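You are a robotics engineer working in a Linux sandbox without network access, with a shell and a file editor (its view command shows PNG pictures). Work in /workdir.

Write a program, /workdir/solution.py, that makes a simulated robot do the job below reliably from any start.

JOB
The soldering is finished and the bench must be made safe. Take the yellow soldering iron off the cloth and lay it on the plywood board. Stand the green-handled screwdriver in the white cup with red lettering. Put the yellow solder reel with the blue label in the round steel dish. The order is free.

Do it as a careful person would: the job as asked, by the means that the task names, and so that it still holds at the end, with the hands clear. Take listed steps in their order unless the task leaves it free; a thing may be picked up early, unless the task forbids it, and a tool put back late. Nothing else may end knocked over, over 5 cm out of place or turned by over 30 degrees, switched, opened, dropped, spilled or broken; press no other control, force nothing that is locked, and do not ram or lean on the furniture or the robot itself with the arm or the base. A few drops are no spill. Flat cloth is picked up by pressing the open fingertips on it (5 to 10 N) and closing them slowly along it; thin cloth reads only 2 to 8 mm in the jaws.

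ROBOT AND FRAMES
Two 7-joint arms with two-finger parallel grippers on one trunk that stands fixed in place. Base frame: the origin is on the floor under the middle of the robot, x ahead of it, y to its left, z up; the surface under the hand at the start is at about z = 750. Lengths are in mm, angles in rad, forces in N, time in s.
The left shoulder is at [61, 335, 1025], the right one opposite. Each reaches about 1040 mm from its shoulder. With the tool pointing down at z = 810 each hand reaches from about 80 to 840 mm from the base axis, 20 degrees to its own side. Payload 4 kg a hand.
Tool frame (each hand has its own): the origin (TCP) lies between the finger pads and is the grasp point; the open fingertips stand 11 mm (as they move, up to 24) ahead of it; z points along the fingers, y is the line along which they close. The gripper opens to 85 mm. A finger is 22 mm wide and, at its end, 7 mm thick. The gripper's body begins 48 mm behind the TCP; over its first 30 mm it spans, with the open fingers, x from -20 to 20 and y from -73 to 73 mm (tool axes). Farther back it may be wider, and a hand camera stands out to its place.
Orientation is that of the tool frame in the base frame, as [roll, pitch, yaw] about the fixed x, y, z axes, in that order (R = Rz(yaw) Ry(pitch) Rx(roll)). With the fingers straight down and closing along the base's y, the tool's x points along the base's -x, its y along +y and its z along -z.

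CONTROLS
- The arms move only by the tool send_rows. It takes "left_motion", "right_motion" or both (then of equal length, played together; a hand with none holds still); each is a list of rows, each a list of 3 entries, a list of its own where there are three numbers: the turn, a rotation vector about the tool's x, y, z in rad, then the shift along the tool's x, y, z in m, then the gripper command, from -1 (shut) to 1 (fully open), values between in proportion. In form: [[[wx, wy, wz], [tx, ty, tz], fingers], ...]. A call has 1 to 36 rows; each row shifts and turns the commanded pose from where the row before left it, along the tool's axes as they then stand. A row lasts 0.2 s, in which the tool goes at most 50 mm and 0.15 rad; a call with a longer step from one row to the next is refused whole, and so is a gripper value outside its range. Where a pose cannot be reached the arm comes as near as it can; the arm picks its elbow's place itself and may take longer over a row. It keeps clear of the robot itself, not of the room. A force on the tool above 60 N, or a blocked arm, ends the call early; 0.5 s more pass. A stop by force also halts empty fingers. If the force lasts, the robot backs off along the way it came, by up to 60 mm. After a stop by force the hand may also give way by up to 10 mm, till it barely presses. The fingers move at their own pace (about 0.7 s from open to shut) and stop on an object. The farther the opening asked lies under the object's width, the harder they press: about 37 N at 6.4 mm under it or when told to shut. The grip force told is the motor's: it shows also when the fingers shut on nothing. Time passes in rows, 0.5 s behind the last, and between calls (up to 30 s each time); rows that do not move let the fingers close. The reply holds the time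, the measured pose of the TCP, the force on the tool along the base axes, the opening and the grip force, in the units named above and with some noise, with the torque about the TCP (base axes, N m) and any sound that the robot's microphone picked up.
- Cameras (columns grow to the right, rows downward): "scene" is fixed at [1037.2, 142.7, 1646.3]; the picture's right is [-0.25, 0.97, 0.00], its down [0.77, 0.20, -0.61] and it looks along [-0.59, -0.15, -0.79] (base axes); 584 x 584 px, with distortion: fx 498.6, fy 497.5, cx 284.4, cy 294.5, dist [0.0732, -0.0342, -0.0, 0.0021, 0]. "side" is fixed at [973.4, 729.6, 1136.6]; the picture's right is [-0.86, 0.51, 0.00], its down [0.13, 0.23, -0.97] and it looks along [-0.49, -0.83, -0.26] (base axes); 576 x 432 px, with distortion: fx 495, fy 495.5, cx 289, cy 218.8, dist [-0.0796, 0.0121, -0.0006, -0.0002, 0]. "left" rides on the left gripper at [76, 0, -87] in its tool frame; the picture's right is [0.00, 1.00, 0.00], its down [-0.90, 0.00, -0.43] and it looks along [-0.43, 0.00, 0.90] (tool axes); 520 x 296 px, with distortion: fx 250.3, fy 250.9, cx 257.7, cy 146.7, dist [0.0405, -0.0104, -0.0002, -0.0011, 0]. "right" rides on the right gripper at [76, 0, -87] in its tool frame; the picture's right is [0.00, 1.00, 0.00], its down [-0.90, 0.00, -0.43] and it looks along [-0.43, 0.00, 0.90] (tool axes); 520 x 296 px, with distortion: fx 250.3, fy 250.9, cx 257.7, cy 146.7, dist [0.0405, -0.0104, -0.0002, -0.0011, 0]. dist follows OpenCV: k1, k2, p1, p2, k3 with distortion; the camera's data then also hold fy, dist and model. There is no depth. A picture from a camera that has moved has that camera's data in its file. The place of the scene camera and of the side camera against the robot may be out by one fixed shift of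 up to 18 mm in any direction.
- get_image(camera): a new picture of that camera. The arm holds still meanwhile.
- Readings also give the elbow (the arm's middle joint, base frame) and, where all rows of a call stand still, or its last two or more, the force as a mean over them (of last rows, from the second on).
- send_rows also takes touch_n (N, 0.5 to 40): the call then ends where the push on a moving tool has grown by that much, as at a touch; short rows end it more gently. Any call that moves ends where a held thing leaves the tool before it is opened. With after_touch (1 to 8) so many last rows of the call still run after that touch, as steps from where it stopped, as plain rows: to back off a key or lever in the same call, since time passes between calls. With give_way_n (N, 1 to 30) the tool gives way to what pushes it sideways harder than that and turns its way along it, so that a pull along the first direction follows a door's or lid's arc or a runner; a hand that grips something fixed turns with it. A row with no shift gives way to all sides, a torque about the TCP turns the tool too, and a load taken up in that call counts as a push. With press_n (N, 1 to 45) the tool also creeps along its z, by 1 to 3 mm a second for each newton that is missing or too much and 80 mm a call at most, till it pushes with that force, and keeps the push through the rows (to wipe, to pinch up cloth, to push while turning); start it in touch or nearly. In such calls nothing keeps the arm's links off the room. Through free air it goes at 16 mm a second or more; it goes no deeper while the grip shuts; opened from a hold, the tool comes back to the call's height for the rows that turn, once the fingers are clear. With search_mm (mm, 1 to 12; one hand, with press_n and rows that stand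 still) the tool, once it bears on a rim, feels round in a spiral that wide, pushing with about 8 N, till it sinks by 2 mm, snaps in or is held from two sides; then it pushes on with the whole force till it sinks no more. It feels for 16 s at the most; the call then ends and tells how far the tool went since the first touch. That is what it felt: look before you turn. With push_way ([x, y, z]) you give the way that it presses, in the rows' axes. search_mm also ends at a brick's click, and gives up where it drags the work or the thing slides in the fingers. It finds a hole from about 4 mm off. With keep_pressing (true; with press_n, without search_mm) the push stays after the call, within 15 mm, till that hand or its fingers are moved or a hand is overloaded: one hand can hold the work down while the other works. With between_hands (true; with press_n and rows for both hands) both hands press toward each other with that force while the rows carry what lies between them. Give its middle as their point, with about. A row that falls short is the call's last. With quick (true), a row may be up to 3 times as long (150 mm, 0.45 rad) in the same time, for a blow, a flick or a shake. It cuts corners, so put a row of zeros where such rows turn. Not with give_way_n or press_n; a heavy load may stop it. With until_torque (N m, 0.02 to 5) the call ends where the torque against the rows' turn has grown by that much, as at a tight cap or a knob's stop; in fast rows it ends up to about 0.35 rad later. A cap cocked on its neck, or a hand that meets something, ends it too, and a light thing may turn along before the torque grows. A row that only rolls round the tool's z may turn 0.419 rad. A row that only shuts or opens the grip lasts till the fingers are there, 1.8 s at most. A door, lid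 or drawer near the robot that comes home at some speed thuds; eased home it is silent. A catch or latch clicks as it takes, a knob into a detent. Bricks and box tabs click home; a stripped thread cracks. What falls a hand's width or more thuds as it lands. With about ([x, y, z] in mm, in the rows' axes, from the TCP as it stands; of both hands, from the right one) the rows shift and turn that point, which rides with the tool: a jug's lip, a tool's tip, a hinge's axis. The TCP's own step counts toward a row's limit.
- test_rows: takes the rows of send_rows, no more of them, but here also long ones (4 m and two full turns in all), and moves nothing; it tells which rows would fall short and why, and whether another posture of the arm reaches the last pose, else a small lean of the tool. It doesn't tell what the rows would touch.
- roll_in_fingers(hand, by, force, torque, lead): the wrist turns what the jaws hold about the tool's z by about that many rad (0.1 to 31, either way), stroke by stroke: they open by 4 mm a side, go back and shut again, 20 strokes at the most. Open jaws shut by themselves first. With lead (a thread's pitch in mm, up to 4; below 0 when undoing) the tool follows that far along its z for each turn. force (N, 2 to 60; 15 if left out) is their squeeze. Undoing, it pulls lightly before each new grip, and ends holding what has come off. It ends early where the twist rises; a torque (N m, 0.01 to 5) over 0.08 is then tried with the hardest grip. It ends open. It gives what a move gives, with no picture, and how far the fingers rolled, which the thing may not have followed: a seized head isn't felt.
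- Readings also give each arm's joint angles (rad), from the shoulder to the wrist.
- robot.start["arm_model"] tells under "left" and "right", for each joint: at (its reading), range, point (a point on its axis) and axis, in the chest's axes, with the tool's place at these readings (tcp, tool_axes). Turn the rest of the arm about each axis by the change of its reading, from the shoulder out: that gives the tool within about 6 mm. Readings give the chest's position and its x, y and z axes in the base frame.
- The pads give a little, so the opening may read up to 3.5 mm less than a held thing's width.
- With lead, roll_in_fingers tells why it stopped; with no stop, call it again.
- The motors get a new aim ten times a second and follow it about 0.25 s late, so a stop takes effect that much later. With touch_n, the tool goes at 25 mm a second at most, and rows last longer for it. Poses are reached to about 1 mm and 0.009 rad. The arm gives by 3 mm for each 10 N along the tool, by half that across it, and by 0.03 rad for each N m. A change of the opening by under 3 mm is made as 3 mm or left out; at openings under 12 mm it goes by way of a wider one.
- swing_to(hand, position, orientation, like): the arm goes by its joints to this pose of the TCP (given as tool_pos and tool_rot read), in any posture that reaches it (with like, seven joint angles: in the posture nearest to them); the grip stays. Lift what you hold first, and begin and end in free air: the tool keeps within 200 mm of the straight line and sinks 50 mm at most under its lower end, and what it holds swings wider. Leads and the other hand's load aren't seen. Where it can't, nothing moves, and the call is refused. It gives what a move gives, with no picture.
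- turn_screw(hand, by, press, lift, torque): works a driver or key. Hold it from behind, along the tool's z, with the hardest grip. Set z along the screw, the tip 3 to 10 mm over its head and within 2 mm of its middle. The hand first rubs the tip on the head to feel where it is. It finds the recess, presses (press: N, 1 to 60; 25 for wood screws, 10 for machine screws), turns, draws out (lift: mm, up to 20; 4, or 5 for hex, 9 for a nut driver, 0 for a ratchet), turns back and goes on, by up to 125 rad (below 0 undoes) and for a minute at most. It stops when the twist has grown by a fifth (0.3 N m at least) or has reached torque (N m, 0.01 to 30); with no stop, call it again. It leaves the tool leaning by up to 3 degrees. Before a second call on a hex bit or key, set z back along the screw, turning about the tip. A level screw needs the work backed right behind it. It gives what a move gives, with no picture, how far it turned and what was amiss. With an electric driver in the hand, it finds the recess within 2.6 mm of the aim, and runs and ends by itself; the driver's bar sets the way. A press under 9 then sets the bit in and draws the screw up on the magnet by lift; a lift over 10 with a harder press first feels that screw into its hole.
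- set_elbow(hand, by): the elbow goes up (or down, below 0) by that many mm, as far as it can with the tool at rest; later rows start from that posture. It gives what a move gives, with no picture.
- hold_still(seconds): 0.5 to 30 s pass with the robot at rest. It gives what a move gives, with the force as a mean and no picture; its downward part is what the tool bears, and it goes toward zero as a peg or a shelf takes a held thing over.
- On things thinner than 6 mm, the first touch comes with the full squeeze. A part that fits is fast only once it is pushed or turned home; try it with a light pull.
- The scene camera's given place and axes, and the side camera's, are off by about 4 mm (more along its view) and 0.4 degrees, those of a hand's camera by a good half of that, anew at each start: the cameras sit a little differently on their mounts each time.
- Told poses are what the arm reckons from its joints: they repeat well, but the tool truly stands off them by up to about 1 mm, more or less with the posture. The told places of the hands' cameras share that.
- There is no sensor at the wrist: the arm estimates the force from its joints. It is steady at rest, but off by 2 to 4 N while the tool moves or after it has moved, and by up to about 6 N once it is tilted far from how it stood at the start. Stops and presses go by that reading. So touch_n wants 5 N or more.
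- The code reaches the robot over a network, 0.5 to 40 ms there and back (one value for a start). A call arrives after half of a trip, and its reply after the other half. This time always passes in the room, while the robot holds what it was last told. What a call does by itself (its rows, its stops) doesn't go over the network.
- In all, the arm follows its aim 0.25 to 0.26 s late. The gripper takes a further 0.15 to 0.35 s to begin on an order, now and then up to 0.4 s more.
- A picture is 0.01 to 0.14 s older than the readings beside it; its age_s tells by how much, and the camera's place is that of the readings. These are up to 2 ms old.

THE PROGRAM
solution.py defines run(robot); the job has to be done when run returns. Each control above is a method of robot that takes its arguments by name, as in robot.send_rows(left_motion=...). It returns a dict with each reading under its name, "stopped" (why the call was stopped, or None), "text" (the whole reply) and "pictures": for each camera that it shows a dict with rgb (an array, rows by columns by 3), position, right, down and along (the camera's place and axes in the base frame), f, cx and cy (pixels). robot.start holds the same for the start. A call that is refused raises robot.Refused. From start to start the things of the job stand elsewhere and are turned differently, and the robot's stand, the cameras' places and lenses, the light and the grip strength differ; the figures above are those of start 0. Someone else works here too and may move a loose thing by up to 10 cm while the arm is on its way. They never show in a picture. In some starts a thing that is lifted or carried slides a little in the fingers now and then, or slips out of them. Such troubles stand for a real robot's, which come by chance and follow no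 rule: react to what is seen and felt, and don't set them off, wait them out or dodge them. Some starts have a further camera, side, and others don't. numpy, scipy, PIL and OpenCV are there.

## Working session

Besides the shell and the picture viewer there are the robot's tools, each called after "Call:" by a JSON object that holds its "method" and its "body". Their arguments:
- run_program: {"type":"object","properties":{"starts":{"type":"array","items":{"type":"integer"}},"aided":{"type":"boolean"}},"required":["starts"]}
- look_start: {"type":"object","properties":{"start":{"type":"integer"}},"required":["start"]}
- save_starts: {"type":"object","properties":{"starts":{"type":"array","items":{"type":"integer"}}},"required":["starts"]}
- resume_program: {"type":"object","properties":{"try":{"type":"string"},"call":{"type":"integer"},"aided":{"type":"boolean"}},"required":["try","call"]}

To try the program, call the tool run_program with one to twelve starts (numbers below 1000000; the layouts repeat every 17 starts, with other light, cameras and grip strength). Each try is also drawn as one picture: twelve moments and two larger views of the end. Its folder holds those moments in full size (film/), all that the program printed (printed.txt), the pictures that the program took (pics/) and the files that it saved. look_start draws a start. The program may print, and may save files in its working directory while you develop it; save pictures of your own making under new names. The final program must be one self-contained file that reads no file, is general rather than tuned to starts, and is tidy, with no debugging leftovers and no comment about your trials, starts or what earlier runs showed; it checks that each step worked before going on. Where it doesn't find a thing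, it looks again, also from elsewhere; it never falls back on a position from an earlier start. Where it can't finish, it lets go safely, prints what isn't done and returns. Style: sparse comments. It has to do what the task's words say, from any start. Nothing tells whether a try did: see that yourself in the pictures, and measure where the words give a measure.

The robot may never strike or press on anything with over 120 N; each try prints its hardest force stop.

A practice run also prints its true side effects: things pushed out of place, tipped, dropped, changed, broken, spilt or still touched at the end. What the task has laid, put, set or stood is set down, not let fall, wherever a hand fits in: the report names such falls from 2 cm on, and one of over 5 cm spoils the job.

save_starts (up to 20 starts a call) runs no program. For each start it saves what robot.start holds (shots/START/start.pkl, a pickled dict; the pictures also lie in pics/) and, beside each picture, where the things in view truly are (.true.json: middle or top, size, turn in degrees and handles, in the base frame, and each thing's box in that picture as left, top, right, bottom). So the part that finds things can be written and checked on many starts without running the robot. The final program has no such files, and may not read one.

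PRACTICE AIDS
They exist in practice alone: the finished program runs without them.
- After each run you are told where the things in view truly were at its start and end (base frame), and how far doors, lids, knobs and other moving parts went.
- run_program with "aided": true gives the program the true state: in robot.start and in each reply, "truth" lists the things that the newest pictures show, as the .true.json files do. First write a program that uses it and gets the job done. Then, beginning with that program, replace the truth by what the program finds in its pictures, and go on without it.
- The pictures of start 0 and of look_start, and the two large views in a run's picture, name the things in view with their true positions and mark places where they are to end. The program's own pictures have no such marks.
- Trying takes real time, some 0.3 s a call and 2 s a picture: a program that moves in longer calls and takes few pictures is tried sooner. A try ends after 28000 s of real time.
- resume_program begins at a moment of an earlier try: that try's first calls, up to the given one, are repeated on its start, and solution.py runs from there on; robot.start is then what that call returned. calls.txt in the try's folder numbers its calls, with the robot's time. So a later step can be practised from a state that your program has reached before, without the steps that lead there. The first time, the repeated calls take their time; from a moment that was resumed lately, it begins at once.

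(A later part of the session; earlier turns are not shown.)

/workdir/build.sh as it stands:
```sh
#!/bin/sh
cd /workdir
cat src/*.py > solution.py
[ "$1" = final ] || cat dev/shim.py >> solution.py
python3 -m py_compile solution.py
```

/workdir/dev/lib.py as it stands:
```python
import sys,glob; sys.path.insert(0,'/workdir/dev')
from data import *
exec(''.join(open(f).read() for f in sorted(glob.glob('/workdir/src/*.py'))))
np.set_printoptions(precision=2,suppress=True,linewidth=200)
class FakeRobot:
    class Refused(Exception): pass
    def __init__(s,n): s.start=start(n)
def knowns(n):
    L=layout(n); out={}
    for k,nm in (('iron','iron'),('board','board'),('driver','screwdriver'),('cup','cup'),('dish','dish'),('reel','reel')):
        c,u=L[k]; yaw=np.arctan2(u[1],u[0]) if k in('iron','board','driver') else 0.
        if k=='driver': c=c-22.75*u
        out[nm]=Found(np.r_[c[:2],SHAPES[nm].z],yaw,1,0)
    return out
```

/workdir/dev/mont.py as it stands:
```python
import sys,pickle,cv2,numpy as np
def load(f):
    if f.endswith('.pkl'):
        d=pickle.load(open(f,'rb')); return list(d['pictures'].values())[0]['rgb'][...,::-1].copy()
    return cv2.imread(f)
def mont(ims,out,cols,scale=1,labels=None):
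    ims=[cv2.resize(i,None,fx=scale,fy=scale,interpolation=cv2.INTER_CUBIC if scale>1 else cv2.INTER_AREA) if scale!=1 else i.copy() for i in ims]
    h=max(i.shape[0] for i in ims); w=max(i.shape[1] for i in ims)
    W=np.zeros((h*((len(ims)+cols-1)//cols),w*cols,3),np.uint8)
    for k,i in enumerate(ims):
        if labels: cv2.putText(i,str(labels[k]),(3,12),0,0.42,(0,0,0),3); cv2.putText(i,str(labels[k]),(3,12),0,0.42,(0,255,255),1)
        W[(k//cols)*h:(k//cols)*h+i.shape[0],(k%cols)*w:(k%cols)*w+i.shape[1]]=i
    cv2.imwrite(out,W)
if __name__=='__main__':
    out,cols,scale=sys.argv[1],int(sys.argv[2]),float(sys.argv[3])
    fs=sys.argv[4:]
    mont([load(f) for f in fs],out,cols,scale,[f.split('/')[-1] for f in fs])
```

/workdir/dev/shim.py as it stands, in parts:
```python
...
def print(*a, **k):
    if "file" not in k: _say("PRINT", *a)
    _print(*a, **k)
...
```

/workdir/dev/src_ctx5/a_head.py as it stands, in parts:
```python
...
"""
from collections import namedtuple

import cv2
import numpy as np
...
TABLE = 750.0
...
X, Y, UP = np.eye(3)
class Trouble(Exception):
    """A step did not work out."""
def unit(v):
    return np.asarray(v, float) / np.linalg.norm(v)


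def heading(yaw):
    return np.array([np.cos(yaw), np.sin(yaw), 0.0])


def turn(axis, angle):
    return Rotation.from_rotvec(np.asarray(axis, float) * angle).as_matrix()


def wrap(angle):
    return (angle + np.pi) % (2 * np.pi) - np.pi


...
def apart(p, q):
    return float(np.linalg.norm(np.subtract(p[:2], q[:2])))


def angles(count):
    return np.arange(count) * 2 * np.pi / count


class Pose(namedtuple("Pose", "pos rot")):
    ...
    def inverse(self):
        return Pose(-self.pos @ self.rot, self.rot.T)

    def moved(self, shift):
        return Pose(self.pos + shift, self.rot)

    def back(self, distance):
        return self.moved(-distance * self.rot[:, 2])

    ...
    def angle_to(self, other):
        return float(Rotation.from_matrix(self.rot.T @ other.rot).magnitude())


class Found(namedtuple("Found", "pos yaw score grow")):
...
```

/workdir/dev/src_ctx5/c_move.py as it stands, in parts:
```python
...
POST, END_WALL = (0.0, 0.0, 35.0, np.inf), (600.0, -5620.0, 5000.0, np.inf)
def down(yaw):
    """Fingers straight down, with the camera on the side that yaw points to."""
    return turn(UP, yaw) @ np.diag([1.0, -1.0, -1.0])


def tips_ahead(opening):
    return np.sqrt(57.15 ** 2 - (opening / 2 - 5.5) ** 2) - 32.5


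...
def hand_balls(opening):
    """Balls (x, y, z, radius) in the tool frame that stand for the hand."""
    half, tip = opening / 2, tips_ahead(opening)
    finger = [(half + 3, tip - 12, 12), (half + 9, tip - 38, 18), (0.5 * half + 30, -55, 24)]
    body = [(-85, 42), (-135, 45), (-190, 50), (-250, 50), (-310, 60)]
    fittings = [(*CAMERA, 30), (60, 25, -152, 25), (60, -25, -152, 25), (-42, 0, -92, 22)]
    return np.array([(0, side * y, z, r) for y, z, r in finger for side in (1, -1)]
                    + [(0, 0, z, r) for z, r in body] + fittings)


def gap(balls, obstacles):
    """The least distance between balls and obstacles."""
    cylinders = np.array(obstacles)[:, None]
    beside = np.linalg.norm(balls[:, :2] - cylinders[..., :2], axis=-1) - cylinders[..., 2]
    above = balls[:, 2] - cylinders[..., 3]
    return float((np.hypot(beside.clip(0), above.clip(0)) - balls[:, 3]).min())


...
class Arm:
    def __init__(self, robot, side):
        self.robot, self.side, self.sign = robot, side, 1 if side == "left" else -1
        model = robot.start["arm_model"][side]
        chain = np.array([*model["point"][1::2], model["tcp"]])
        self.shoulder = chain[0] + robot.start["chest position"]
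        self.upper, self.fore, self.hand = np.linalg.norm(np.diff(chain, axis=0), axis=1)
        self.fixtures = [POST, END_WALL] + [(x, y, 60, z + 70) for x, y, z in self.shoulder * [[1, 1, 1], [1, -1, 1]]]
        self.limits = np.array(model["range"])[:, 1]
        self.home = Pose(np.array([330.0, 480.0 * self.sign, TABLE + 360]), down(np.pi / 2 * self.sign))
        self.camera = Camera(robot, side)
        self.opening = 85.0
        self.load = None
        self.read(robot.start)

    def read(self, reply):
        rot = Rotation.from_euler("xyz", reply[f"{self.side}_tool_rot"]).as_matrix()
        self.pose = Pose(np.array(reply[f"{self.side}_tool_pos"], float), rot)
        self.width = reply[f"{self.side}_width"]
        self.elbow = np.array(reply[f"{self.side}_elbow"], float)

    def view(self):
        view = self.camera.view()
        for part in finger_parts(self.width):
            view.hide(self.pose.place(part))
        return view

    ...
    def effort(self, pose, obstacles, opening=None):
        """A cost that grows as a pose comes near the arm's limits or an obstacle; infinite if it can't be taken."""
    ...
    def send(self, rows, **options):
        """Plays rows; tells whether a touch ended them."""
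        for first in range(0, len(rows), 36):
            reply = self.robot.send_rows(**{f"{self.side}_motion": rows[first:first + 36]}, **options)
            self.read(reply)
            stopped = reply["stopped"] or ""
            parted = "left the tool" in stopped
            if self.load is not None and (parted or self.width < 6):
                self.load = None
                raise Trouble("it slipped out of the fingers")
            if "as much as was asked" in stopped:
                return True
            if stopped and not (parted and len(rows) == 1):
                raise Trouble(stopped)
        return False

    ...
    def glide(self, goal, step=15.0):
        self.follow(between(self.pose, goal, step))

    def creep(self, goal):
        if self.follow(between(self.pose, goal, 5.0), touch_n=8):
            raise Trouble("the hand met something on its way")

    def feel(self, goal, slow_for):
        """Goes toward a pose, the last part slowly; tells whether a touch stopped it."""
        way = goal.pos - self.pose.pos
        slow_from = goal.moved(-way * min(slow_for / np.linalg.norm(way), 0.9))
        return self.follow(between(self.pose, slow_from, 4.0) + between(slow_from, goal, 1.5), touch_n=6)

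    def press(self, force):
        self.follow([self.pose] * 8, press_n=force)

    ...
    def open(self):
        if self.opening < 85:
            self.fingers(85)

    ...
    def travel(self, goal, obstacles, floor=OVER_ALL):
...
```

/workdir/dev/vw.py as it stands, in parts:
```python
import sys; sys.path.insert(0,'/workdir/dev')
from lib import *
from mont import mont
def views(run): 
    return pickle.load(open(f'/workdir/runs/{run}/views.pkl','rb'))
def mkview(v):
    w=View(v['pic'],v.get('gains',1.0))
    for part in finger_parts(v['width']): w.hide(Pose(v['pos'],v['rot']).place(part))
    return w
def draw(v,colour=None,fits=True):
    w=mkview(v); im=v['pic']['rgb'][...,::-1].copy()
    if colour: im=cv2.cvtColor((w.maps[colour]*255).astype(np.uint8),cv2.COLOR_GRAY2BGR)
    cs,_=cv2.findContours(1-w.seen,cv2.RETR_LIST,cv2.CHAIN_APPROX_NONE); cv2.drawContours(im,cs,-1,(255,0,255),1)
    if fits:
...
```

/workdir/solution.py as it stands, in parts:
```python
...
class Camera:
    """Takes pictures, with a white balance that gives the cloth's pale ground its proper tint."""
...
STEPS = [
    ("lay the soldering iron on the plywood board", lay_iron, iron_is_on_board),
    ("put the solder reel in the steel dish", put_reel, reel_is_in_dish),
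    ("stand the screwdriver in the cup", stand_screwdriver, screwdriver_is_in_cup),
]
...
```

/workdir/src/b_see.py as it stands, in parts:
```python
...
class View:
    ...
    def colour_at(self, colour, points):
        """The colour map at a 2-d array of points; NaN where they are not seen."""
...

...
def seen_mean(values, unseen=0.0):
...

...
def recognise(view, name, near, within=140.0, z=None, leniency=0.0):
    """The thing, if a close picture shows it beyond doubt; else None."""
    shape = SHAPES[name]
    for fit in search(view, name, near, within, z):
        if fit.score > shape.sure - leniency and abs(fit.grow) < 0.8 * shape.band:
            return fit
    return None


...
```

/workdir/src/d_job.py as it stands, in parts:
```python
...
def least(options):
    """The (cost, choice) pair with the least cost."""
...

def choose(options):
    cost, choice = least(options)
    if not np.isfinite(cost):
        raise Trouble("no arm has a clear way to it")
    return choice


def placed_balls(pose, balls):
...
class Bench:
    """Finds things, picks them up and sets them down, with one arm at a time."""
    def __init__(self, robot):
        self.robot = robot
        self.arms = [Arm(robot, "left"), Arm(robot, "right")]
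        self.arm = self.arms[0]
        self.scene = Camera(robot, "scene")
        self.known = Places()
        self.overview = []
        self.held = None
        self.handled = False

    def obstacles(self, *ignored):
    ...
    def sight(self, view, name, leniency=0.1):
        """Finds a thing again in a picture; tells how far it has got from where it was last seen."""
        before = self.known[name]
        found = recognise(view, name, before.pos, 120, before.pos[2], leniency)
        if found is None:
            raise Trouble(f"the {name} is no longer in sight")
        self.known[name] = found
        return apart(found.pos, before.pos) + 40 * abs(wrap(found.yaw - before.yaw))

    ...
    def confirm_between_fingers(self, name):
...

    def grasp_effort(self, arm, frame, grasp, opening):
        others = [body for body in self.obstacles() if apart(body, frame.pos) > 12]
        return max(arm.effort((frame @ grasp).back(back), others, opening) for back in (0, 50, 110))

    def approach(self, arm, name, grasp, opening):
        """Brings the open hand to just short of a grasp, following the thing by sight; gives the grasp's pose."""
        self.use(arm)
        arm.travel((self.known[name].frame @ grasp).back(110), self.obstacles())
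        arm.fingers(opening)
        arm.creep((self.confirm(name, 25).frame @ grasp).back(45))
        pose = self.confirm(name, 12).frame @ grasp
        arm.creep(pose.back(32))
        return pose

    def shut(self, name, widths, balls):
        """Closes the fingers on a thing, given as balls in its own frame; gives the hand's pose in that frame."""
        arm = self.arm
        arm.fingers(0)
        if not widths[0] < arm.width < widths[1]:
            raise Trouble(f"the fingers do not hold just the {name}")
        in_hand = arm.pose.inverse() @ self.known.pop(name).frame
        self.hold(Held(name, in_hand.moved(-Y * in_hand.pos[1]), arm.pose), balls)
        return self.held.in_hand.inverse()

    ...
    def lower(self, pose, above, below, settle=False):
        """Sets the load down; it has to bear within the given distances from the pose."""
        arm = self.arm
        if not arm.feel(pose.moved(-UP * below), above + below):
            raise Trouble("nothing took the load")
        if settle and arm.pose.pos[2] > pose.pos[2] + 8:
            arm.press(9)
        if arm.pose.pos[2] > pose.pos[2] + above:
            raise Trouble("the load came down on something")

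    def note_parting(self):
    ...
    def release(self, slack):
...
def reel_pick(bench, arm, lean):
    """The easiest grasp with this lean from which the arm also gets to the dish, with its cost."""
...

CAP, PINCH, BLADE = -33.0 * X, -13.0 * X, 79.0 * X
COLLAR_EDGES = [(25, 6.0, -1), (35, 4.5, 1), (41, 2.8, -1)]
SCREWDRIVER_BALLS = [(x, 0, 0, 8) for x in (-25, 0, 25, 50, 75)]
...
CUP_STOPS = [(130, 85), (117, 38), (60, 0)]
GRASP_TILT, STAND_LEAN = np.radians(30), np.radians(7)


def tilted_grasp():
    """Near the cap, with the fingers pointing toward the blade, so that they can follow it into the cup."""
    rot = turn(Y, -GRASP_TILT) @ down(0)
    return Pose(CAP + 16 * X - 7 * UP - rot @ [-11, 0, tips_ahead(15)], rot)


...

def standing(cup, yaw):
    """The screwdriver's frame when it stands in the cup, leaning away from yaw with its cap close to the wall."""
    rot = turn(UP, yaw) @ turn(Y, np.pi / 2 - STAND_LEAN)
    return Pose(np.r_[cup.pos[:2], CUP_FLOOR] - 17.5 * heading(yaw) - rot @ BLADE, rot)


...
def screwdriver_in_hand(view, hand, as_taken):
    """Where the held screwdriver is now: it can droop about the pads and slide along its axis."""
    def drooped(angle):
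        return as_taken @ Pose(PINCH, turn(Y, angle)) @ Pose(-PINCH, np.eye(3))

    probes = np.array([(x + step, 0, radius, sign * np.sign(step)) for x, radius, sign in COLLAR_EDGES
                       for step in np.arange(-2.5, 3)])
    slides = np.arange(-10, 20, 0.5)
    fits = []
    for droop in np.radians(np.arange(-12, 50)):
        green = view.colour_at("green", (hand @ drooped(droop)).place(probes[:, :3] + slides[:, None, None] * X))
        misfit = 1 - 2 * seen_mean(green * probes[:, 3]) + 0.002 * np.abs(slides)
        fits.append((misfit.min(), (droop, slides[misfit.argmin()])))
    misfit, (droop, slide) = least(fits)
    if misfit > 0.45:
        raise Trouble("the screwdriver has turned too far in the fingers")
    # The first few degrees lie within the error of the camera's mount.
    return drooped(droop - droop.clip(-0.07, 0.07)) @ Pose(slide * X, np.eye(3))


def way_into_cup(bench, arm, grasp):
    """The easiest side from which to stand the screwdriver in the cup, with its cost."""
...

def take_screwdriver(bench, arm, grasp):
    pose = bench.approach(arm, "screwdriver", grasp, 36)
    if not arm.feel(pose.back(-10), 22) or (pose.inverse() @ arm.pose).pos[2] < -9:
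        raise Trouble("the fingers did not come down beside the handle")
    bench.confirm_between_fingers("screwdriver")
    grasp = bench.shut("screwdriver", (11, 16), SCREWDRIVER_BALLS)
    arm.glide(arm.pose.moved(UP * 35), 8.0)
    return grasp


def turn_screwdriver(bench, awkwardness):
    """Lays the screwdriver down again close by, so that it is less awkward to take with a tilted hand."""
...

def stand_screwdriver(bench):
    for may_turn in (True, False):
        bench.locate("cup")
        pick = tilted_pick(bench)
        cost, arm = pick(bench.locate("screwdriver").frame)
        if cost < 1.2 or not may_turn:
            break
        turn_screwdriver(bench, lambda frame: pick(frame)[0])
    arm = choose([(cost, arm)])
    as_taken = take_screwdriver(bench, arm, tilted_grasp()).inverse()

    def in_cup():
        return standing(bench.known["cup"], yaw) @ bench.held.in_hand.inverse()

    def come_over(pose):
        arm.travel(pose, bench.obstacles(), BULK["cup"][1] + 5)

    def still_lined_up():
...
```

View /workdir/viz/v.png

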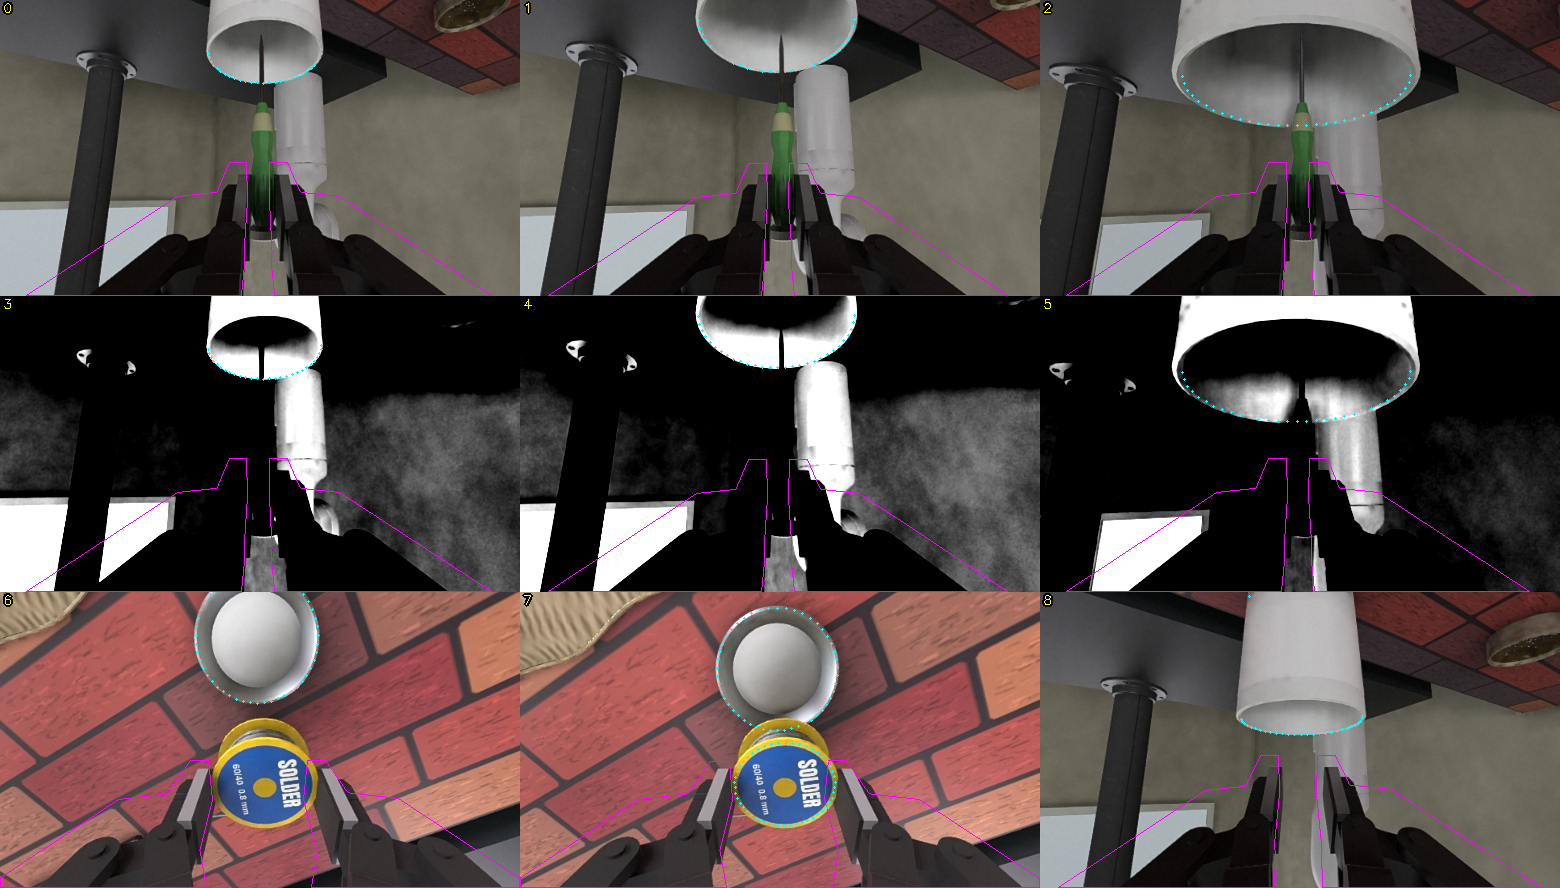

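```bash
cd /workdir && cat dev/feas_turn.py; python3 - <<'E'
p='src/c_move.py'; s=open(p).read()
s=s.replace('''    finger = [(half + 3, tip - 12, 12), (half + 9, tip - 38, 18), (0.5 * half + 30, -55, 24)]
''','''    finger = [(5, half + 3, tip - 7, 7), (-5, half + 3, tip - 7, 7), (0, half + 3, tip - 21, 12),
              (0, half + 9, tip - 38, 18), (0, 0.5 * half + 30, -55, 24)]
''').replace('[(0, side * y, z, r) for y, z, r in finger for side in (1, -1)]','[(x, side * y, z, r) for x, y, z, r in finger for side in (1, -1)]')
open(p,'w').write(s)

p='src/d_job.py'; s=open(p).read()
s=s.replace('''        self.overview = []
        self.held = None
''','''        self.overview = []
        self.misses = []
        self.held = None
''')
s=s.replace('''    def grasp_effort(self, arm, frame, grasp, opening):
        others = [body for body in self.obstacles() if apart(body, frame.pos) > 12]
        return max(arm.effort((frame @ grasp).back(back), others, opening) for back in (0, 50, 110))
''','''    def grasp_effort(self, arm, frame, grasp, opening, snug=0):
        """The arm's effort on the way to a grasp; a pose that has failed before costs more."""
        pose = frame @ grasp
        others = [(x, y, radius - snug, top) for x, y, radius, top in self.obstacles() if apart((x, y), frame.pos) > 12]
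        return (max(arm.effort(pose.back(back), others, opening) for back in (0, 50, 110))
                + 1.5 * sum(apart(pose.pos, miss.pos) < 12 and pose.angle_to(miss) < 0.4 for miss in self.misses))
''')
s=s.replace('''        arm.creep(pose.back(32))
        return pose
''','''        arm.creep(pose.back(32))
        self.misses.append(pose)
        return pose
''')
s=s.replace('''        in_hand = arm.pose.inverse() @ self.known.pop(name).frame
''','''        self.misses.pop()
        in_hand = arm.pose.inverse() @ self.known.pop(name).frame
''')
old=s[s.index('def tilted_grasp'):s.index('def standing')]
s=s.replace(old,'''def handle_grasp(along, tilt, roll=0.0, yaw=0.0):
    """With the fingertips on the bench, the hand tilted along the handle and rolled about it."""
    rot = turn(UP, yaw) @ turn(Y, -tilt) @ down(0)
    grasp = Pose(along * X + (11 * abs(np.sin(tilt)) - 7) * UP, rot).back(tips_ahead(15) + 22 * abs(roll))
    return Pose(np.zeros(3), turn(X, roll)) @ grasp


# Near the cap, with the fingers pointing toward the blade, so that they can follow it into the cup.
TILTED = handle_grasp(-7.5, np.radians(30))


def moving_grasps():
    """Ways to take the screwdriver just to move it; the slanted ones get at it beside other things."""
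    for along, tilt, roll, yaw in product((-18, 0, 14), (-0.3, 0, 0.3, 0.55, 0.8), (-0.26, 0, 0.26), (0, np.pi)):
        yield 0.03 * abs(along) + 2 * abs(tilt) + 4 * abs(roll), handle_grasp(along, tilt, roll, yaw)


''')
s=s.replace('GRASP_TILT, STAND_LEAN = np.radians(30), np.radians(7)','STAND_LEAN = np.radians(7)')
s=s.replace('CAP, PINCH, BLADE = -33.0 * X, -13.0 * X, 79.0 * X','PINCH, BLADE = -13.0 * X, 79.0 * X')
old=s[s.index('def take_screwdriver'):s.index('def stand_screwdriver')]
s=s.replace(old,'''def take_screwdriver(bench, arm, grasp, opening, widths):
    pose = bench.approach(arm, "screwdriver", grasp, opening)
    if not arm.feel(pose.back(-10), 22) or (pose.inverse() @ arm.pose).pos[2] < -9:
        raise Trouble("the fingers did not come down beside the handle")
    bench.confirm_between_fingers("screwdriver")
    off_cup = unit((bench.known["screwdriver"].pos - bench.known["cup"].pos) * [1, 1, 0])
    grasp = bench.shut("screwdriver", widths, SCREWDRIVER_BALLS)
    arm.glide(arm.pose.moved(35 * UP + 8 * off_cup), 8.0)
    return grasp


def better_place(bench, awkwardness):
    """The arm and grasp with which to move the screwdriver, and a frame close by where it is less awkward."""
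    lying, places = bench.known["screwdriver"], []
    for shift in [np.zeros(3)] + [far * heading(yaw) for far, yaw in product((60, 120), angles(8))]:
        for yaw in angles(18):
            frame = lying._replace(pos=lying.pos + shift, yaw=yaw).frame
            on_strip = abs(frame.pos[0] - 365) <= max(75, abs(lying.pos[0] - 365))
            if on_strip and gap(placed_balls(frame, SCREWDRIVER_BALLS), bench.obstacles() + [POST]) > 25:
                places.append((awkwardness(frame) + 0.1 * frame.angle_to(lying.frame)
                               + 0.006 * np.linalg.norm(shift), frame))
    picks = [(cost + bench.grasp_effort(arm, lying.frame, grasp, 26, snug=7), arm, grasp)
             for arm in bench.arms for cost, grasp in moving_grasps()]
    return choose((pick + place + bench.grasp_effort(arm, frame, grasp, 26), (arm, grasp, frame))
                  for pick, arm, grasp in cheapest(picks, 6) for place, frame in cheapest(places, 60))


def move_screwdriver(bench, awkwardness):
    arm, grasp, frame = better_place(bench, awkwardness)
    pose = frame @ take_screwdriver(bench, arm, grasp, 26, (9, 18))
    arm.travel(pose.moved(UP * 30), bench.obstacles(), TABLE + 25)
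    bench.misses.append(pose)
    bench.lower(pose, 12, 10)
    bench.misses.pop()
    bench.release(14)


def tilted_pick(bench):
    """A function that gives the better arm, with its cost, to take the screwdriver from a frame to the cup."""
    costs = {arm: way_into_cup(bench, arm, TILTED)[0] for arm in bench.arms}
    return lambda frame: least((bench.grasp_effort(arm, frame, TILTED, 36) + cost - min(costs.values()), arm)
                               for arm, cost in costs.items() if np.isfinite(cost))


''')
s=s.replace('turn_screwdriver(bench, lambda','move_screwdriver(bench, lambda').replace('may_turn','may_move')
s=s.replace('take_screwdriver(bench, arm, tilted_grasp()).inverse()','take_screwdriver(bench, arm, TILTED, 36, (11, 16)).inverse()')
s=s.replace('''def choose(options):''','''def cheapest(options, count):
    return sorted((option for option in options if np.isfinite(option[0])), key=lambda option: option[0])[:count]


def choose(options):''')
open(p,'w').write(s)
p='src/a_head.py'; s=open(p).read()
s=s.replace('from collections import namedtuple\n','from collections import namedtuple\nfrom itertools import product\n')
open(p,'w').write(s)
E
cat > dev/feas_cup.py <<'E'
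import sys,time; sys.path.insert(0,'/workdir/dev')
from lib import *
rng=np.random.default_rng(int(sys.argv[1])); N=int(sys.argv[2])
B={}
res=[]
for i in range(N):
    n=int(rng.integers(17))
    if n not in B:
        b=Bench(FakeRobot(n)); b.known.update(knowns(n)); b.known['reel']=b.known['reel']._replace(pos=b.known['dish'].pos); B[n]=(b,tilted_pick(b))
    b,pick=B[n]; cup=b.known['cup'].pos
    while True:
        d=rng.choice([52,56,62,70,80,95]); xt=rng.uniform(-60,100); a=rng.uniform(0,2*np.pi); s=rng.choice([-1,1])
        yaw=a+s*np.pi/2; pos=cup+d*heading(a)-xt*heading(yaw); pos[2]=757
        if 200<pos[0]<500: break
    b.known['screwdriver']=Found(pos,wrap(yaw),1,0)
    t=time.time()
    c,_=pick(b.known['screwdriver'].frame)
    if c<1.2: r='direct'
    else:
        try: arm,g,fr=better_place(b,lambda f:pick(f)[0]); r='moved %.1f'%pick(fr)[0]
        except Trouble: 
            r='FAIL' if not np.isfinite(c) else 'hard'
            if not any(np.isfinite(b.grasp_effort(arm,b.known['screwdriver'].frame,g,26,7)) for arm in b.arms for _,g in moving_grasps()): r+=' nograsp'
    res.append((d,round(xt),n,pos[:2].round(),round(np.degrees(wrap(yaw))),r,round(time.time()-t,1)))
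for d in sorted({r[0] for r in res}):
    R=[r for r in res if r[0]==d]; F=sorted([r for r in R if 'FAIL' in r[5] or 'hard' in r[5]],key=lambda r:r[1])
    print(d,len(R),'fail',[(r[1],r[5]) for r in F], 'worst after',max([float(r[5].split()[1]) for r in R if 'moved' in r[5]],default=0))
print('time',max(r[6] for r in res))
E
(python3 dev/feas_cup.py 1 90 & python3 dev/feas_cup.py 2 90; wait)
```

```text
import sys; sys.path.insert(0,'/workdir/dev')
from lib import *
for n in range(17):
    b=Bench(FakeRobot(n)); K=knowns(n); K['reel']=K['reel']._replace(pos=np.r_[K['dish'].pos[:2],776]); b.known.update(K)
    pick=tilted_pick(b); lying=K['screwdriver']; c0,a0=pick(lying.frame)
    if c0<1.2: print(n,'direct',round(c0,2),a0.side); continue
    cu,(arm,grasp)=least((b.grasp_effort(arm, lying.frame, grasp, 36) + 2 * abs(grasp.rot[0, 2]), (arm, grasp)) for arm in b.arms for grasp in upright_grasps())
    out=[]
    for R in (0,70,110):
        opts=[]
        for sh in ([np.zeros(3)] if R==0 else [R*heading(y) for y in angles(8)]):
            for yaw in angles(18):
                p=lying._replace(pos=lying.pos+sh,yaw=yaw)
                if abs(p.pos[0]-365)>max(75,abs(lying.pos[0]-365)) or gap(placed_balls(p.frame,SCREWDRIVER_BALLS),b.obstacles()+[POST])<25: continue
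                e=b.grasp_effort(arm,p.frame,grasp,36); k,a=pick(p.frame)
                if np.isfinite(e+k): opts.append((e+k,f'{e:.1f}+{k:.1f}{a.side[0]}@{p.pos[0]:.0f},{p.pos[1]:.0f},{np.degrees(yaw):.0f}'))
        out.append(least(opts)[1])
    print(n,round(c0,2),'upright',arm.side,round(cu,2),out)
52 15 fail [(-47, 'FAIL nograsp'), (-30, 'FAIL nograsp'), (-14, 'FAIL nograsp'), (0, 'FAIL nograsp'), (0, 'FAIL nograsp'), (9, 'FAIL nograsp'), (21, 'FAIL nograsp')] worst after 0.8
56 17 fail [(-18, 'FAIL nograsp'), (-17, 'FAIL nograsp'), (-10, 'FAIL nograsp'), (6, 'FAIL nograsp'), (7, 'FAIL nograsp'), (8, 'FAIL nograsp')] worst after 0.9
62 18 fail [(-6, 'FAIL nograsp'), (-1, 'FAIL nograsp')] worst after 2.2
70 15 fail [] worst after 1.2
80 12 fail [(-2, 'FAIL')] worst after 1.0
95 13 fail [(40, 'FAIL')] worst after 1.2
time 2.0
52 21 fail [(-35, 'FAIL'), (-21, 'FAIL nograsp'), (-16, 'FAIL nograsp'), (-13, 'FAIL nograsp'), (-13, 'FAIL nograsp'), (2, 'FAIL nograsp'), (9, 'FAIL nograsp'), (12, 'FAIL nograsp')] worst after 0.9
56 19 fail [(-12, 'FAIL nograsp'), (-11, 'FAIL nograsp'), (2, 'FAIL nograsp'), (8, 'FAIL nograsp'), (9, 'FAIL nograsp'), (10, 'FAIL nograsp'), (13, 'FAIL nograsp'), (18, 'FAIL nograsp')] worst after 0.6
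62 19 fail [(-21, 'FAIL nograsp'), (-1, 'FAIL nograsp'), (1, 'FAIL nograsp'), (11, 'FAIL nograsp')] worst after 1.2
70 8 fail [] worst after 1.0
80 15 fail [] worst after 0.5
95 8 fail [] worst after 0.5
time 2.0
```

```bash
cd /workdir && python3 - <<'E'
p='src/d_job.py'; s=open(p).read()
s=s.replace('''    for along, tilt, roll, yaw in product((-18, 0, 14), (-0.3, 0, 0.3, 0.55, 0.8), (-0.26, 0, 0.26), (0, np.pi)):
        yield''','''    for along, tilt, roll, yaw in product((-18, 0, 14, 62), (-0.3, 0, 0.3, 0.55, 0.8), (-0.2, 0, 0.2), (0, np.pi)):
        yield''')
open(p,'w').write(s)
E
sed -i "s/\[(r\[1\],r\[5\]) for r in F\]/[(r[1],r[5],r[2],*r[3].astype(int).tolist(),r[4]) for r in F]/" dev/feas_cup.py
(python3 dev/feas_cup.py 1 90 & python3 dev/feas_cup.py 2 90; wait)
```

```text
52 15 fail [(21, 'FAIL nograsp', 4, 326, -232, 13)] worst after 1.1
56 17 fail [(-10, 'FAIL', 3, 209, -235, 118)] worst after 1.1
62 18 fail [] worst after 0.9
70 15 fail [] worst after 1.2
80 12 fail [(-2, 'FAIL', 11, 260, -161, -109)] worst after 1.0
95 13 fail [] worst after 1.5
time 2.9
52 21 fail [(-16, 'FAIL', 14, 221, -158, 147), (9, 'FAIL', 4, 287, -199, -55), (12, 'FAIL nograsp', 6, 242, -225, -94)] worst after 1.0
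56 19 fail [(8, 'FAIL nograsp', 3, 255, -162, -164), (9, 'FAIL nograsp', 9, 257, -141, 151)] worst after 1.6
62 19 fail [(11, 'FAIL', 2, 420, -385, 165)] worst after 1.2
70 8 fail [] worst after 1.0
80 15 fail [] worst after 0.5
95 8 fail [] worst after 0.5
time 2.5
```

```bash
cd /workdir && python3 - <<'E'
p='src/d_job.py'; s=open(p).read()
s=s.replace('''                places.append((awkwardness(frame) + 0.1 * frame.angle_to(lying.frame)
                               + 0.006 * np.linalg.norm(shift), frame))
    picks = [(cost + bench.grasp_effort(arm, lying.frame, grasp, 26, snug=7), arm, grasp)
             for arm in bench.arms for cost, grasp in moving_grasps()]
    return choose((pick + place + bench.grasp_effort(arm, frame, grasp, 26), (arm, grasp, frame))
                  for pick, arm, grasp in cheapest(picks, 6) for place, frame in cheapest(places, 60))
''','''                places.append((min(awkwardness(frame), 6) + 0.1 * frame.angle_to(lying.frame)
                               + 0.006 * np.linalg.norm(shift), frame))
    picks = sorted(((cost + bench.grasp_effort(arm, lying.frame, grasp, 26, snug=7), arm, grasp)
                    for arm in bench.arms for cost, grasp in moving_grasps()), key=lambda pick: pick[0])
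    return choose((pick + place + bench.grasp_effort(arm, frame, grasp, 26), (arm, grasp, frame))
                  for pick, arm, grasp in picks[:6] for place, frame in places)
''')
s=s.replace('product((60, 120), angles(8))','product((60, 120, 180), angles(8))')
s=s.replace('''def cheapest(options, count):
    return sorted((option for option in options if np.isfinite(option[0])), key=lambda option: option[0])[:count]


''','')
open(p,'w').write(s)
E
(python3 dev/feas_cup.py 1 90 & python3 dev/feas_cup.py 2 90; wait)
```

```text
52 15 fail [(21, 'FAIL nograsp', 4, 326, -232, 13)] worst after 0.8
56 17 fail [] worst after 0.9
62 18 fail [] worst after 0.9
70 15 fail [] worst after 0.9
80 12 fail [] worst after 1.0
95 13 fail [] worst after 0.8
time 3.9
52 21 fail [(12, 'FAIL nograsp', 6, 242, -225, -94)] worst after 1.0
56 19 fail [(8, 'FAIL nograsp', 3, 255, -162, -164), (9, 'FAIL nograsp', 9, 257, -141, 151)] worst after 1.6
62 19 fail [] worst after inf
70 8 fail [] worst after 0.5
80 15 fail [] worst after 0.5
95 8 fail [] worst after 0.5
time 3.2
```

```bash
cd /workdir && python3 - <<'E'
p='src/d_job.py'; s=open(p).read()
s=s.replace('product((-18, 0, 14, 62),','product((-18, 0, 14, 67),')
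s=s.replace('''    pose = frame @ take_screwdriver(bench, arm, grasp, 26, (9, 18))
''','''    by_blade = grasp.pos[0] > 42
    pose = frame @ take_screwdriver(bench, arm, grasp, 26, (-1, 6) if by_blade else (9, 18))
''')
s=s.replace('''        self.misses.pop()
        in_hand =''','''        self.misses.pop()
        arm.empty_under = widths[0] / 2
        in_hand =''')
s=s.replace('''    slides = np.arange(-10, 20, 0.5)
    fits = []
    for droop in np.radians(np.arange(-12, 50)):
        green = view.colour_at("green", (hand @ drooped(droop)).place(probes[:, :3] + slides[:, None, None] * X))
        misfit = 1 - 2 * seen_mean(green * probes[:, 3]) + 0.002 * np.abs(slides)
        fits.append((misfit.min(), (droop, slides[misfit.argmin()])))
''','''    shifts = np.array(list(product(np.arange(-10, 20, 0.5), range(-4, 5), [0])))
    fits = []
    for droop in np.radians(np.arange(-16, 50)):
        green = view.colour_at("green", (hand @ drooped(droop)).place(probes[:, :3] + shifts[:, None]))
        misfit = 1 - 2 * seen_mean(green * probes[:, 3]) + 0.002 * np.abs(shifts).sum(1)
        fits.append((misfit.min(), (droop, shifts[misfit.argmin(), 0])))
''')
open(p,'w').write(s)
p='src/c_move.py'; s=open(p).read()
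s=s.replace('''        self.load = None
        self.read(robot.start)''','''        self.load, self.empty_under = None, 0.0
        self.read(robot.start)''')
s=s.replace('(parted or self.width < 6)','(parted or self.width < self.empty_under)')
open(p,'w').write(s)
E
cat > dev/ev_inhand.py <<'E'
import sys; sys.path.insert(0,'/workdir/dev')
from vw import *
def fit(view,hand,as_taken,ys):
    def drooped(angle): return as_taken @ Pose(PINCH, turn(Y, angle)) @ Pose(-PINCH, np.eye(3))
    probes = np.array([(x + step, 0, radius, sign * np.sign(step)) for x, radius, sign in COLLAR_EDGES for step in np.arange(-2.5, 3)])
    shifts = np.array(list(product(np.arange(-10, 20, 0.5), ys, [0]))); fits=[]
    for droop in np.radians(np.arange(-16, 50)):
        green = view.colour_at("green", (hand @ drooped(droop)).place(probes[:, :3] + shifts[:, None]))
        misfit = 1 - 2 * seen_mean(green * probes[:, 3]) + 0.002 * np.abs(shifts).sum(1)
        fits.append((misfit.min(), (np.degrees(droop), *shifts[misfit.argmin(), :2])))
    m,r=least(fits); return f'{m:.2f} d{r[0]:3.0f} s{r[1]:4.1f} y{r[2]:2.0f}'
for f in sorted(glob.glob('/workdir/runs/0[12]*/views.pkl')):
    run=f.split('/')[-2]
    if int(run[:3])<14: continue
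    out=[]
    for v in views(run):
        if 11<v['width']<16 and v['pos'][2]>880:
            w=mkview(v); hand=Pose(v['pos'],v['rot']); t=[t for t in v['truth'] or [] if t['name']=='green screwdriver']
            out.append(f"{run} {v['n']} | {fit(w,hand,TILTED.inverse(),[0])} | {fit(w,hand,TILTED.inverse(),range(-4,5))} | {hand.inverse().place(t[0]['centre']).round(1) if t else ''}")
    for o in out[-3:][::2]: print(o)
print(TILTED.inverse().place(23*X))
E
python3 dev/ev_inhand.py
```

```text
014_start12 260 | 0.11 d  2 s-1.0 y 0 | 0.06 d  4 s-1.0 y-2 | [26.2  0.6 39.1]
014_start12 264 | 0.18 d  2 s-1.0 y 0 | 0.14 d  5 s-1.0 y-2 | [26.8  0.6 38.9]
014_start13 107 | 0.08 d -2 s-2.0 y 0 | 0.08 d  3 s-1.5 y-1 | [25.3  0.9 39. ]
014_start13 111 | 0.08 d  2 s-1.5 y 0 | 0.08 d  2 s-1.5 y 0 | [25.5  0.9 38.8]
014_start14 78 | 0.10 d  4 s-0.5 y 0 | 0.08 d -4 s-1.0 y-2 | [27.6 -0.7 37.9]
014_start14 82 | 0.15 d  6 s 0.5 y 0 | 0.09 d -1 s 0.0 y-3 | [28.8 -0.7 38.2]
014_start15 201 | 0.06 d  1 s-4.0 y 0 | 0.06 d  0 s-4.0 y 2 | [25.3  0.4 40. ]
014_start15 205 | 0.06 d  3 s-4.0 y 0 | 0.06 d  3 s-4.0 y 0 | [25.9  1.  39.8]
014_start16 102 | 0.16 d -1 s 0.0 y 0 | 0.13 d  5 s 0.5 y-2 | [27.2  1.5 38.3]
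014_start16 106 | 0.18 d  2 s 0.5 y 0 | 0.15 d  3 s 0.5 y 2 | [26.8  1.6 38. ]
014_start5 83 | 0.09 d -1 s-2.5 y 0 | 0.08 d  4 s-2.0 y-2 | [25.4 -0.9 38.8]
014_start5 87 | 0.11 d  1 s-2.0 y 0 | 0.10 d  4 s-2.0 y 1 | [25.4 -0.9 38.6]
014_start7 212 | 0.14 d -6 s-1.0 y 0 | 0.12 d -3 s-1.0 y-3 | [28.1  1.5 37.6]
014_start7 216 | 0.14 d -2 s-1.0 y 0 | 0.13 d  0 s-1.0 y 1 | [28.2  1.1 36.5]
014_start8 79 | 0.05 d -3 s-1.0 y 0 | 0.05 d -3 s-1.0 y 0 | [26.4  1.6 39.1]
014_start8 83 | 0.06 d -2 s-1.0 y 0 | 0.06 d -2 s-1.0 y 0 | [26.6  1.8 39.1]
016_start41 369 | 0.09 d -5 s-3.0 y 0 | 0.08 d -2 s-3.0 y 1 | 
016_start41 397 | 0.12 d -5 s-2.0 y 0 | 0.10 d -4 s-2.0 y 2 | 
016_start46 701 | 0.12 d  4 s-2.5 y 0 | 0.12 d  8 s-2.0 y 1 | 
016_start46 705 | 0.13 d 10 s-1.5 y 0 | 0.10 d  9 s-1.5 y-3 | 
016_start47 324 | 0.06 d  2 s 0.0 y 0 | 0.05 d  0 s 0.0 y 1 | 
016_start47 328 | 0.10 d  4 s 0.0 y 0 | 0.05 d  2 s 0.0 y 1 | 
016_start48 77 | 0.05 d  1 s 0.0 y 0 | 0.05 d  1 s 0.0 y 0 | 
016_start48 81 | 0.06 d  3 s 0.5 y 0 | 0.06 d  3 s 0.5 y 0 | 
016_start49 123 | 0.11 d 11 s-3.0 y 0 | 0.10 d  9 s-3.5 y 1 | 
016_start49 127 | 0.11 d  9 s-2.5 y 0 | 0.10 d 10 s-2.5 y 2 | 
016_start50 128 | 0.05 d  0 s-0.5 y 0 | 0.04 d -1 s-0.5 y-1 | 
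016_start50 132 | 0.07 d  1 s-0.5 y 0 | 0.07 d  4 s 0.0 y-2 | 
019_start41 110 | 0.09 d -6 s-3.0 y 0 | 0.08 d -2 s-3.0 y 1 | [25.3  1.3 38.4]
019_start41 114 | 0.07 d -3 s-3.0 y 0 | 0.07 d -3 s-3.0 y 0 | [25.3  1.  38.4]
019_start46 186 | 0.11 d  1 s-2.0 y 0 | 0.10 d -1 s-2.0 y-2 | [29.9 -0.5 40.4]
019_start46 190 | 0.17 d  7 s-1.5 y 0 | 0.09 d  1 s-2.0 y-2 | [30.1 -0.6 40. ]
019_start47 138 | 0.43 d  5 s 0.5 y 0 | 0.06 d -1 s 0.0 y 3 | [26.1 -1.7 39. ]
019_start47 142 | 0.29 d  9 s 1.0 y 0 | 0.08 d  3 s 0.5 y 2 | [26.4 -2.3 39.5]
023_start51 77 | 0.12 d  0 s 0.5 y 0 | 0.09 d  3 s 0.5 y-2 | 
023_start51 81 | 0.14 d -2 s 0.0 y 0 | 0.12 d  2 s 0.0 y 2 | 
023_start52 96 | 0.08 d  2 s 0.0 y 0 | 0.08 d  4 s 0.0 y-1 | 
023_start52 100 | 0.10 d  3 s 0.0 y 0 | 0.09 d  5 s 0.0 y-1 | 
023_start53 97 | 0.06 d  1 s-0.5 y 0 | 0.06 d  1 s-0.5 y 0 | 
023_start53 101 | 0.07 d  0 s-0.5 y 0 | 0.07 d  0 s-0.5 y 0 | 
023_start54 100 | 0.07 d  1 s-1.0 y 0 | 0.07 d  1 s-1.0 y 3 | 
023_start54 104 | 0.09 d -1 s-1.0 y 0 | 0.09 d -1 s-1.0 y 0 | 
023_start55 99 | 0.07 d -4 s-1.0 y 0 | 0.06 d -1 s-1.0 y 1 | 
023_start55 103 | 0.08 d -1 s-1.0 y 0 | 0.07 d  0 s-1.0 y 1 | 
023_start56 119 | 0.10 d 13 s-0.5 y 0 | 0.10 d 13 s-0.5 y 0 | 
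023_start56 123 | 0.11 d 14 s 0.0 y 0 | 0.11 d 14 s 0.0 y 0 | 
024_start56 96 | 0.20 d  5 s-0.5 y 0 | 0.08 d  3 s-0.5 y 1 | [26.   0.3 38.1]
024_start56 100 | 0.42 d  7 s-0.5 y 0 | 0.10 d -1 s-1.0 y 2 | [26.1  0.3 38.1]
025_start14 210 | 0.12 d  1 s-3.5 y 0 | 0.09 d  3 s-3.5 y-3 | [28.1 -2.1 40.1]
025_start14 214 | 0.11 d  2 s-3.5 y 0 | 0.09 d  5 s-3.5 y 1 | [29.2 -1.3 40.1]
025_start16 315 | 0.09 d -1 s 0.5 y 0 | 0.09 d -1 s 0.5 y 1 | [27.2  0.3 38.2]
025_start16 319 | 0.08 d  2 s 0.5 y 0 | 0.07 d  4 s 0.5 y-1 | [26.8  1.1 38.7]
025_start41 114 | 0.08 d  2 s 0.5 y 0 | 0.07 d  3 s 0.5 y 1 | [24.7  0.1 38.4]
025_start41 118 | 0.08 d  2 s 0.0 y 0 | 0.08 d  2 s 0.0 y 0 | [25.4  0.4 38.6]
025_start46 133 | 0.13 d  0 s-2.5 y 0 | 0.11 d  2 s-2.5 y 1 | [29.9 -1.3 40.7]
025_start46 137 | 0.30 d 10 s 0.5 y 0 | 0.09 d  3 s 0.0 y-2 | [31.7 -0.3 41.7]
025_start56 120 | 0.64 d  7 s 0.5 y 0 | 0.08 d -8 s 0.0 y 3 | [28.5 -0.5 35. ]
[27.16  0.   38.57]
```

```bash
cd /workdir && cat > /tmp/e.py <<'E'
import sys; sys.path.insert(0,'/workdir/dev')
from vw import *
E=[]
for f in sorted(glob.glob('/workdir/runs/0[12]*/views.pkl')):
    run=f.split('/')[-2]
    if int(run[:3])<14: continue
    k=0
    for v in views(run):
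        t=[t for t in v['truth'] or [] if t['name']=='white tool cup']
        for a in v['asks']:
            if a[0]=='cup' and a[4] and t and 11<v['width']<16:
                pos,yaw,sc,g=a[4][0]; eye=np.array(v['pic']['position']); u=unit((eye-pos)*[1,1,0]); n=np.cross(UP,u)
                c=pos+(eye-pos)*[1,1,0]*g/(47.5+g); tr=np.array(t[0]['centre'])
                if sc>0.3 and apart(pos,tr)<25: E.append((eye[2],(pos-tr)@u,(c-tr)@u,(pos-tr)@n,g))
E=np.array(E)
for lo,hi in ((0,925),(925,1100)):
    F=E[(E[:,0]>lo)&(E[:,0]<=hi)]; print(len(F),'mean',F.mean(0),'std',F.std(0),'max',np.abs(F).max(0))
E
python3 /tmp/e.py
```

```text
16 mean [908.71  -1.38  -0.43   0.02   0.47] std [6.2  5.92 2.87 2.11 1.97] max [920.9   12.12   5.15   3.35   3.4 ]
35 mean [975.1   -0.72   1.06  -0.08   0.54] std [12.6   4.95  3.1   2.29  0.88] max [991.9   12.28   7.79   3.53   2.51]
```

```bash
cd /workdir && python3 - <<'E'
p='src/b_see.py'; s=open(p).read()
s=s.replace('''        if fit.score > shape.sure - leniency and abs(fit.grow) < 0.8 * shape.band:
            return fit
''','''        if fit.score > shape.sure - leniency and abs(fit.grow) < (0.8 + leniency) * shape.band:
            # The cup is also seen at a slant, where its size tells the distance better than its height does.
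            nearer = fit.grow / (shape.radius + fit.grow) if name == "cup" else 0.0
            return fit._replace(pos=fit.pos + nearer * (view.eye - fit.pos) * [1, 1, 0])
''')
open(p,'w').write(s)
p='src/d_job.py'; s=open(p).read()
s=s.replace('''        found = recognise(view, name, before.pos, 120, before.pos[2], leniency)
''','''        found = (recognise(view, name, before.pos, 120, before.pos[2], leniency)
                 or recognise(view, name, before.pos, 10, before.pos[2], leniency + 0.15))
''')
s=s.replace('''        if not arm.feel(pose.moved(-UP * below), above + below):
            raise Trouble("nothing took the load")
        if settle and arm.pose.pos[2] > pose.pos[2] + 8:
            arm.press(9)
        if arm.pose.pos[2] > pose.pos[2] + above:
            raise Trouble("the load came down on something")
''','''        for _ in range(2):
            if not arm.feel(pose.moved(-UP * below), above + below):
                raise Trouble("nothing took the load")
            if settle and arm.pose.pos[2] > pose.pos[2] + 8:
                arm.press(9)
            if arm.pose.pos[2] < pose.pos[2] + above:
                return
        raise Trouble("the load came down on something")
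''')
open(p,'w').write(s)
E
cat > dev/feas_reel.py <<'E'
import sys,time; sys.path.insert(0,'/workdir/dev')
from lib import *
rng=np.random.default_rng(int(sys.argv[1])); N=int(sys.argv[2]); B={}; bad=[]
for i in range(N):
    n=int(rng.integers(17))
    b=B.setdefault(n,None) or Bench(FakeRobot(n)); B[n]=b; b.known.update(knowns(n))
    while True:
        K=knowns(n); name=rng.choice(['reel','dish','cup','cup']); sh=rng.uniform(40,130)*heading(rng.uniform(0,7)); K[name]=K[name]._replace(pos=K[name].pos+sh)
        if K[name].pos[0]>205 and K[name].pos[0]<520 and apart(K['reel'].pos,K['cup'].pos)>71 and apart(K['dish'].pos,K['cup'].pos)>76 and apart(K['dish'].pos,K['reel'].pos)>56: break
    b.known.update(K)
    if name!='cup':
        c=least(reel_pick(b, arm, lean) for arm in b.arms for lean in np.arange(-3, 4) * 0.17)[0]
    else: c=min(way_into_cup(b,arm,TILTED)[0] for arm in b.arms)
    if not np.isfinite(c): bad.append((n,str(name),K[name].pos[:2].round().tolist(),round(apart(K['reel'].pos,K['cup'].pos)),round(apart(K['dish'].pos,K['cup'].pos)),round(apart(K['dish'].pos,K['reel'].pos))))
print(len(bad),'of',N,bad)
E
./build.sh; rm -f log.txt; (python3 dev/feas_reel.py 1 150 & python3 dev/feas_reel.py 2 150; wait)
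```

```text
0 of 150 []
0 of 150 []
```

```bash
cd /workdir && cat > dev/resume_shim.py <<'E'

def _ci(self, robot, name): self.robot, self.name, self.gains = robot, name, np.ones(3)
Camera.__init__ = _ci
STEPS[:] = STEPS[2:]
E
./build.sh && cat dev/resume_shim.py >> solution.py; rm -f log.txt; sed -n 84,92p runs/025_start47/calls.txt | cut -c1-150; sed -n 124,131p runs/025_start56/calls.txt | cut -c1-150
```

```text
84 173.6 s send_rows
85 179.3 s swing_to
86 179.3 s get_image
87 179.6 s get_image
88 179.7 s get_image
89 185.1 s send_rows
90 185.1 s get_image
91 187.0 s send_rows
92 187.0 s get_image
124 248.8 s send_rows
125 250.7 s send_rows
126 250.7 s get_image
127 253.0 s send_rows
128 253.0 s get_image
129 255.0 s send_rows
130 255.0 s get_image
131 256.9 s send_rows
```

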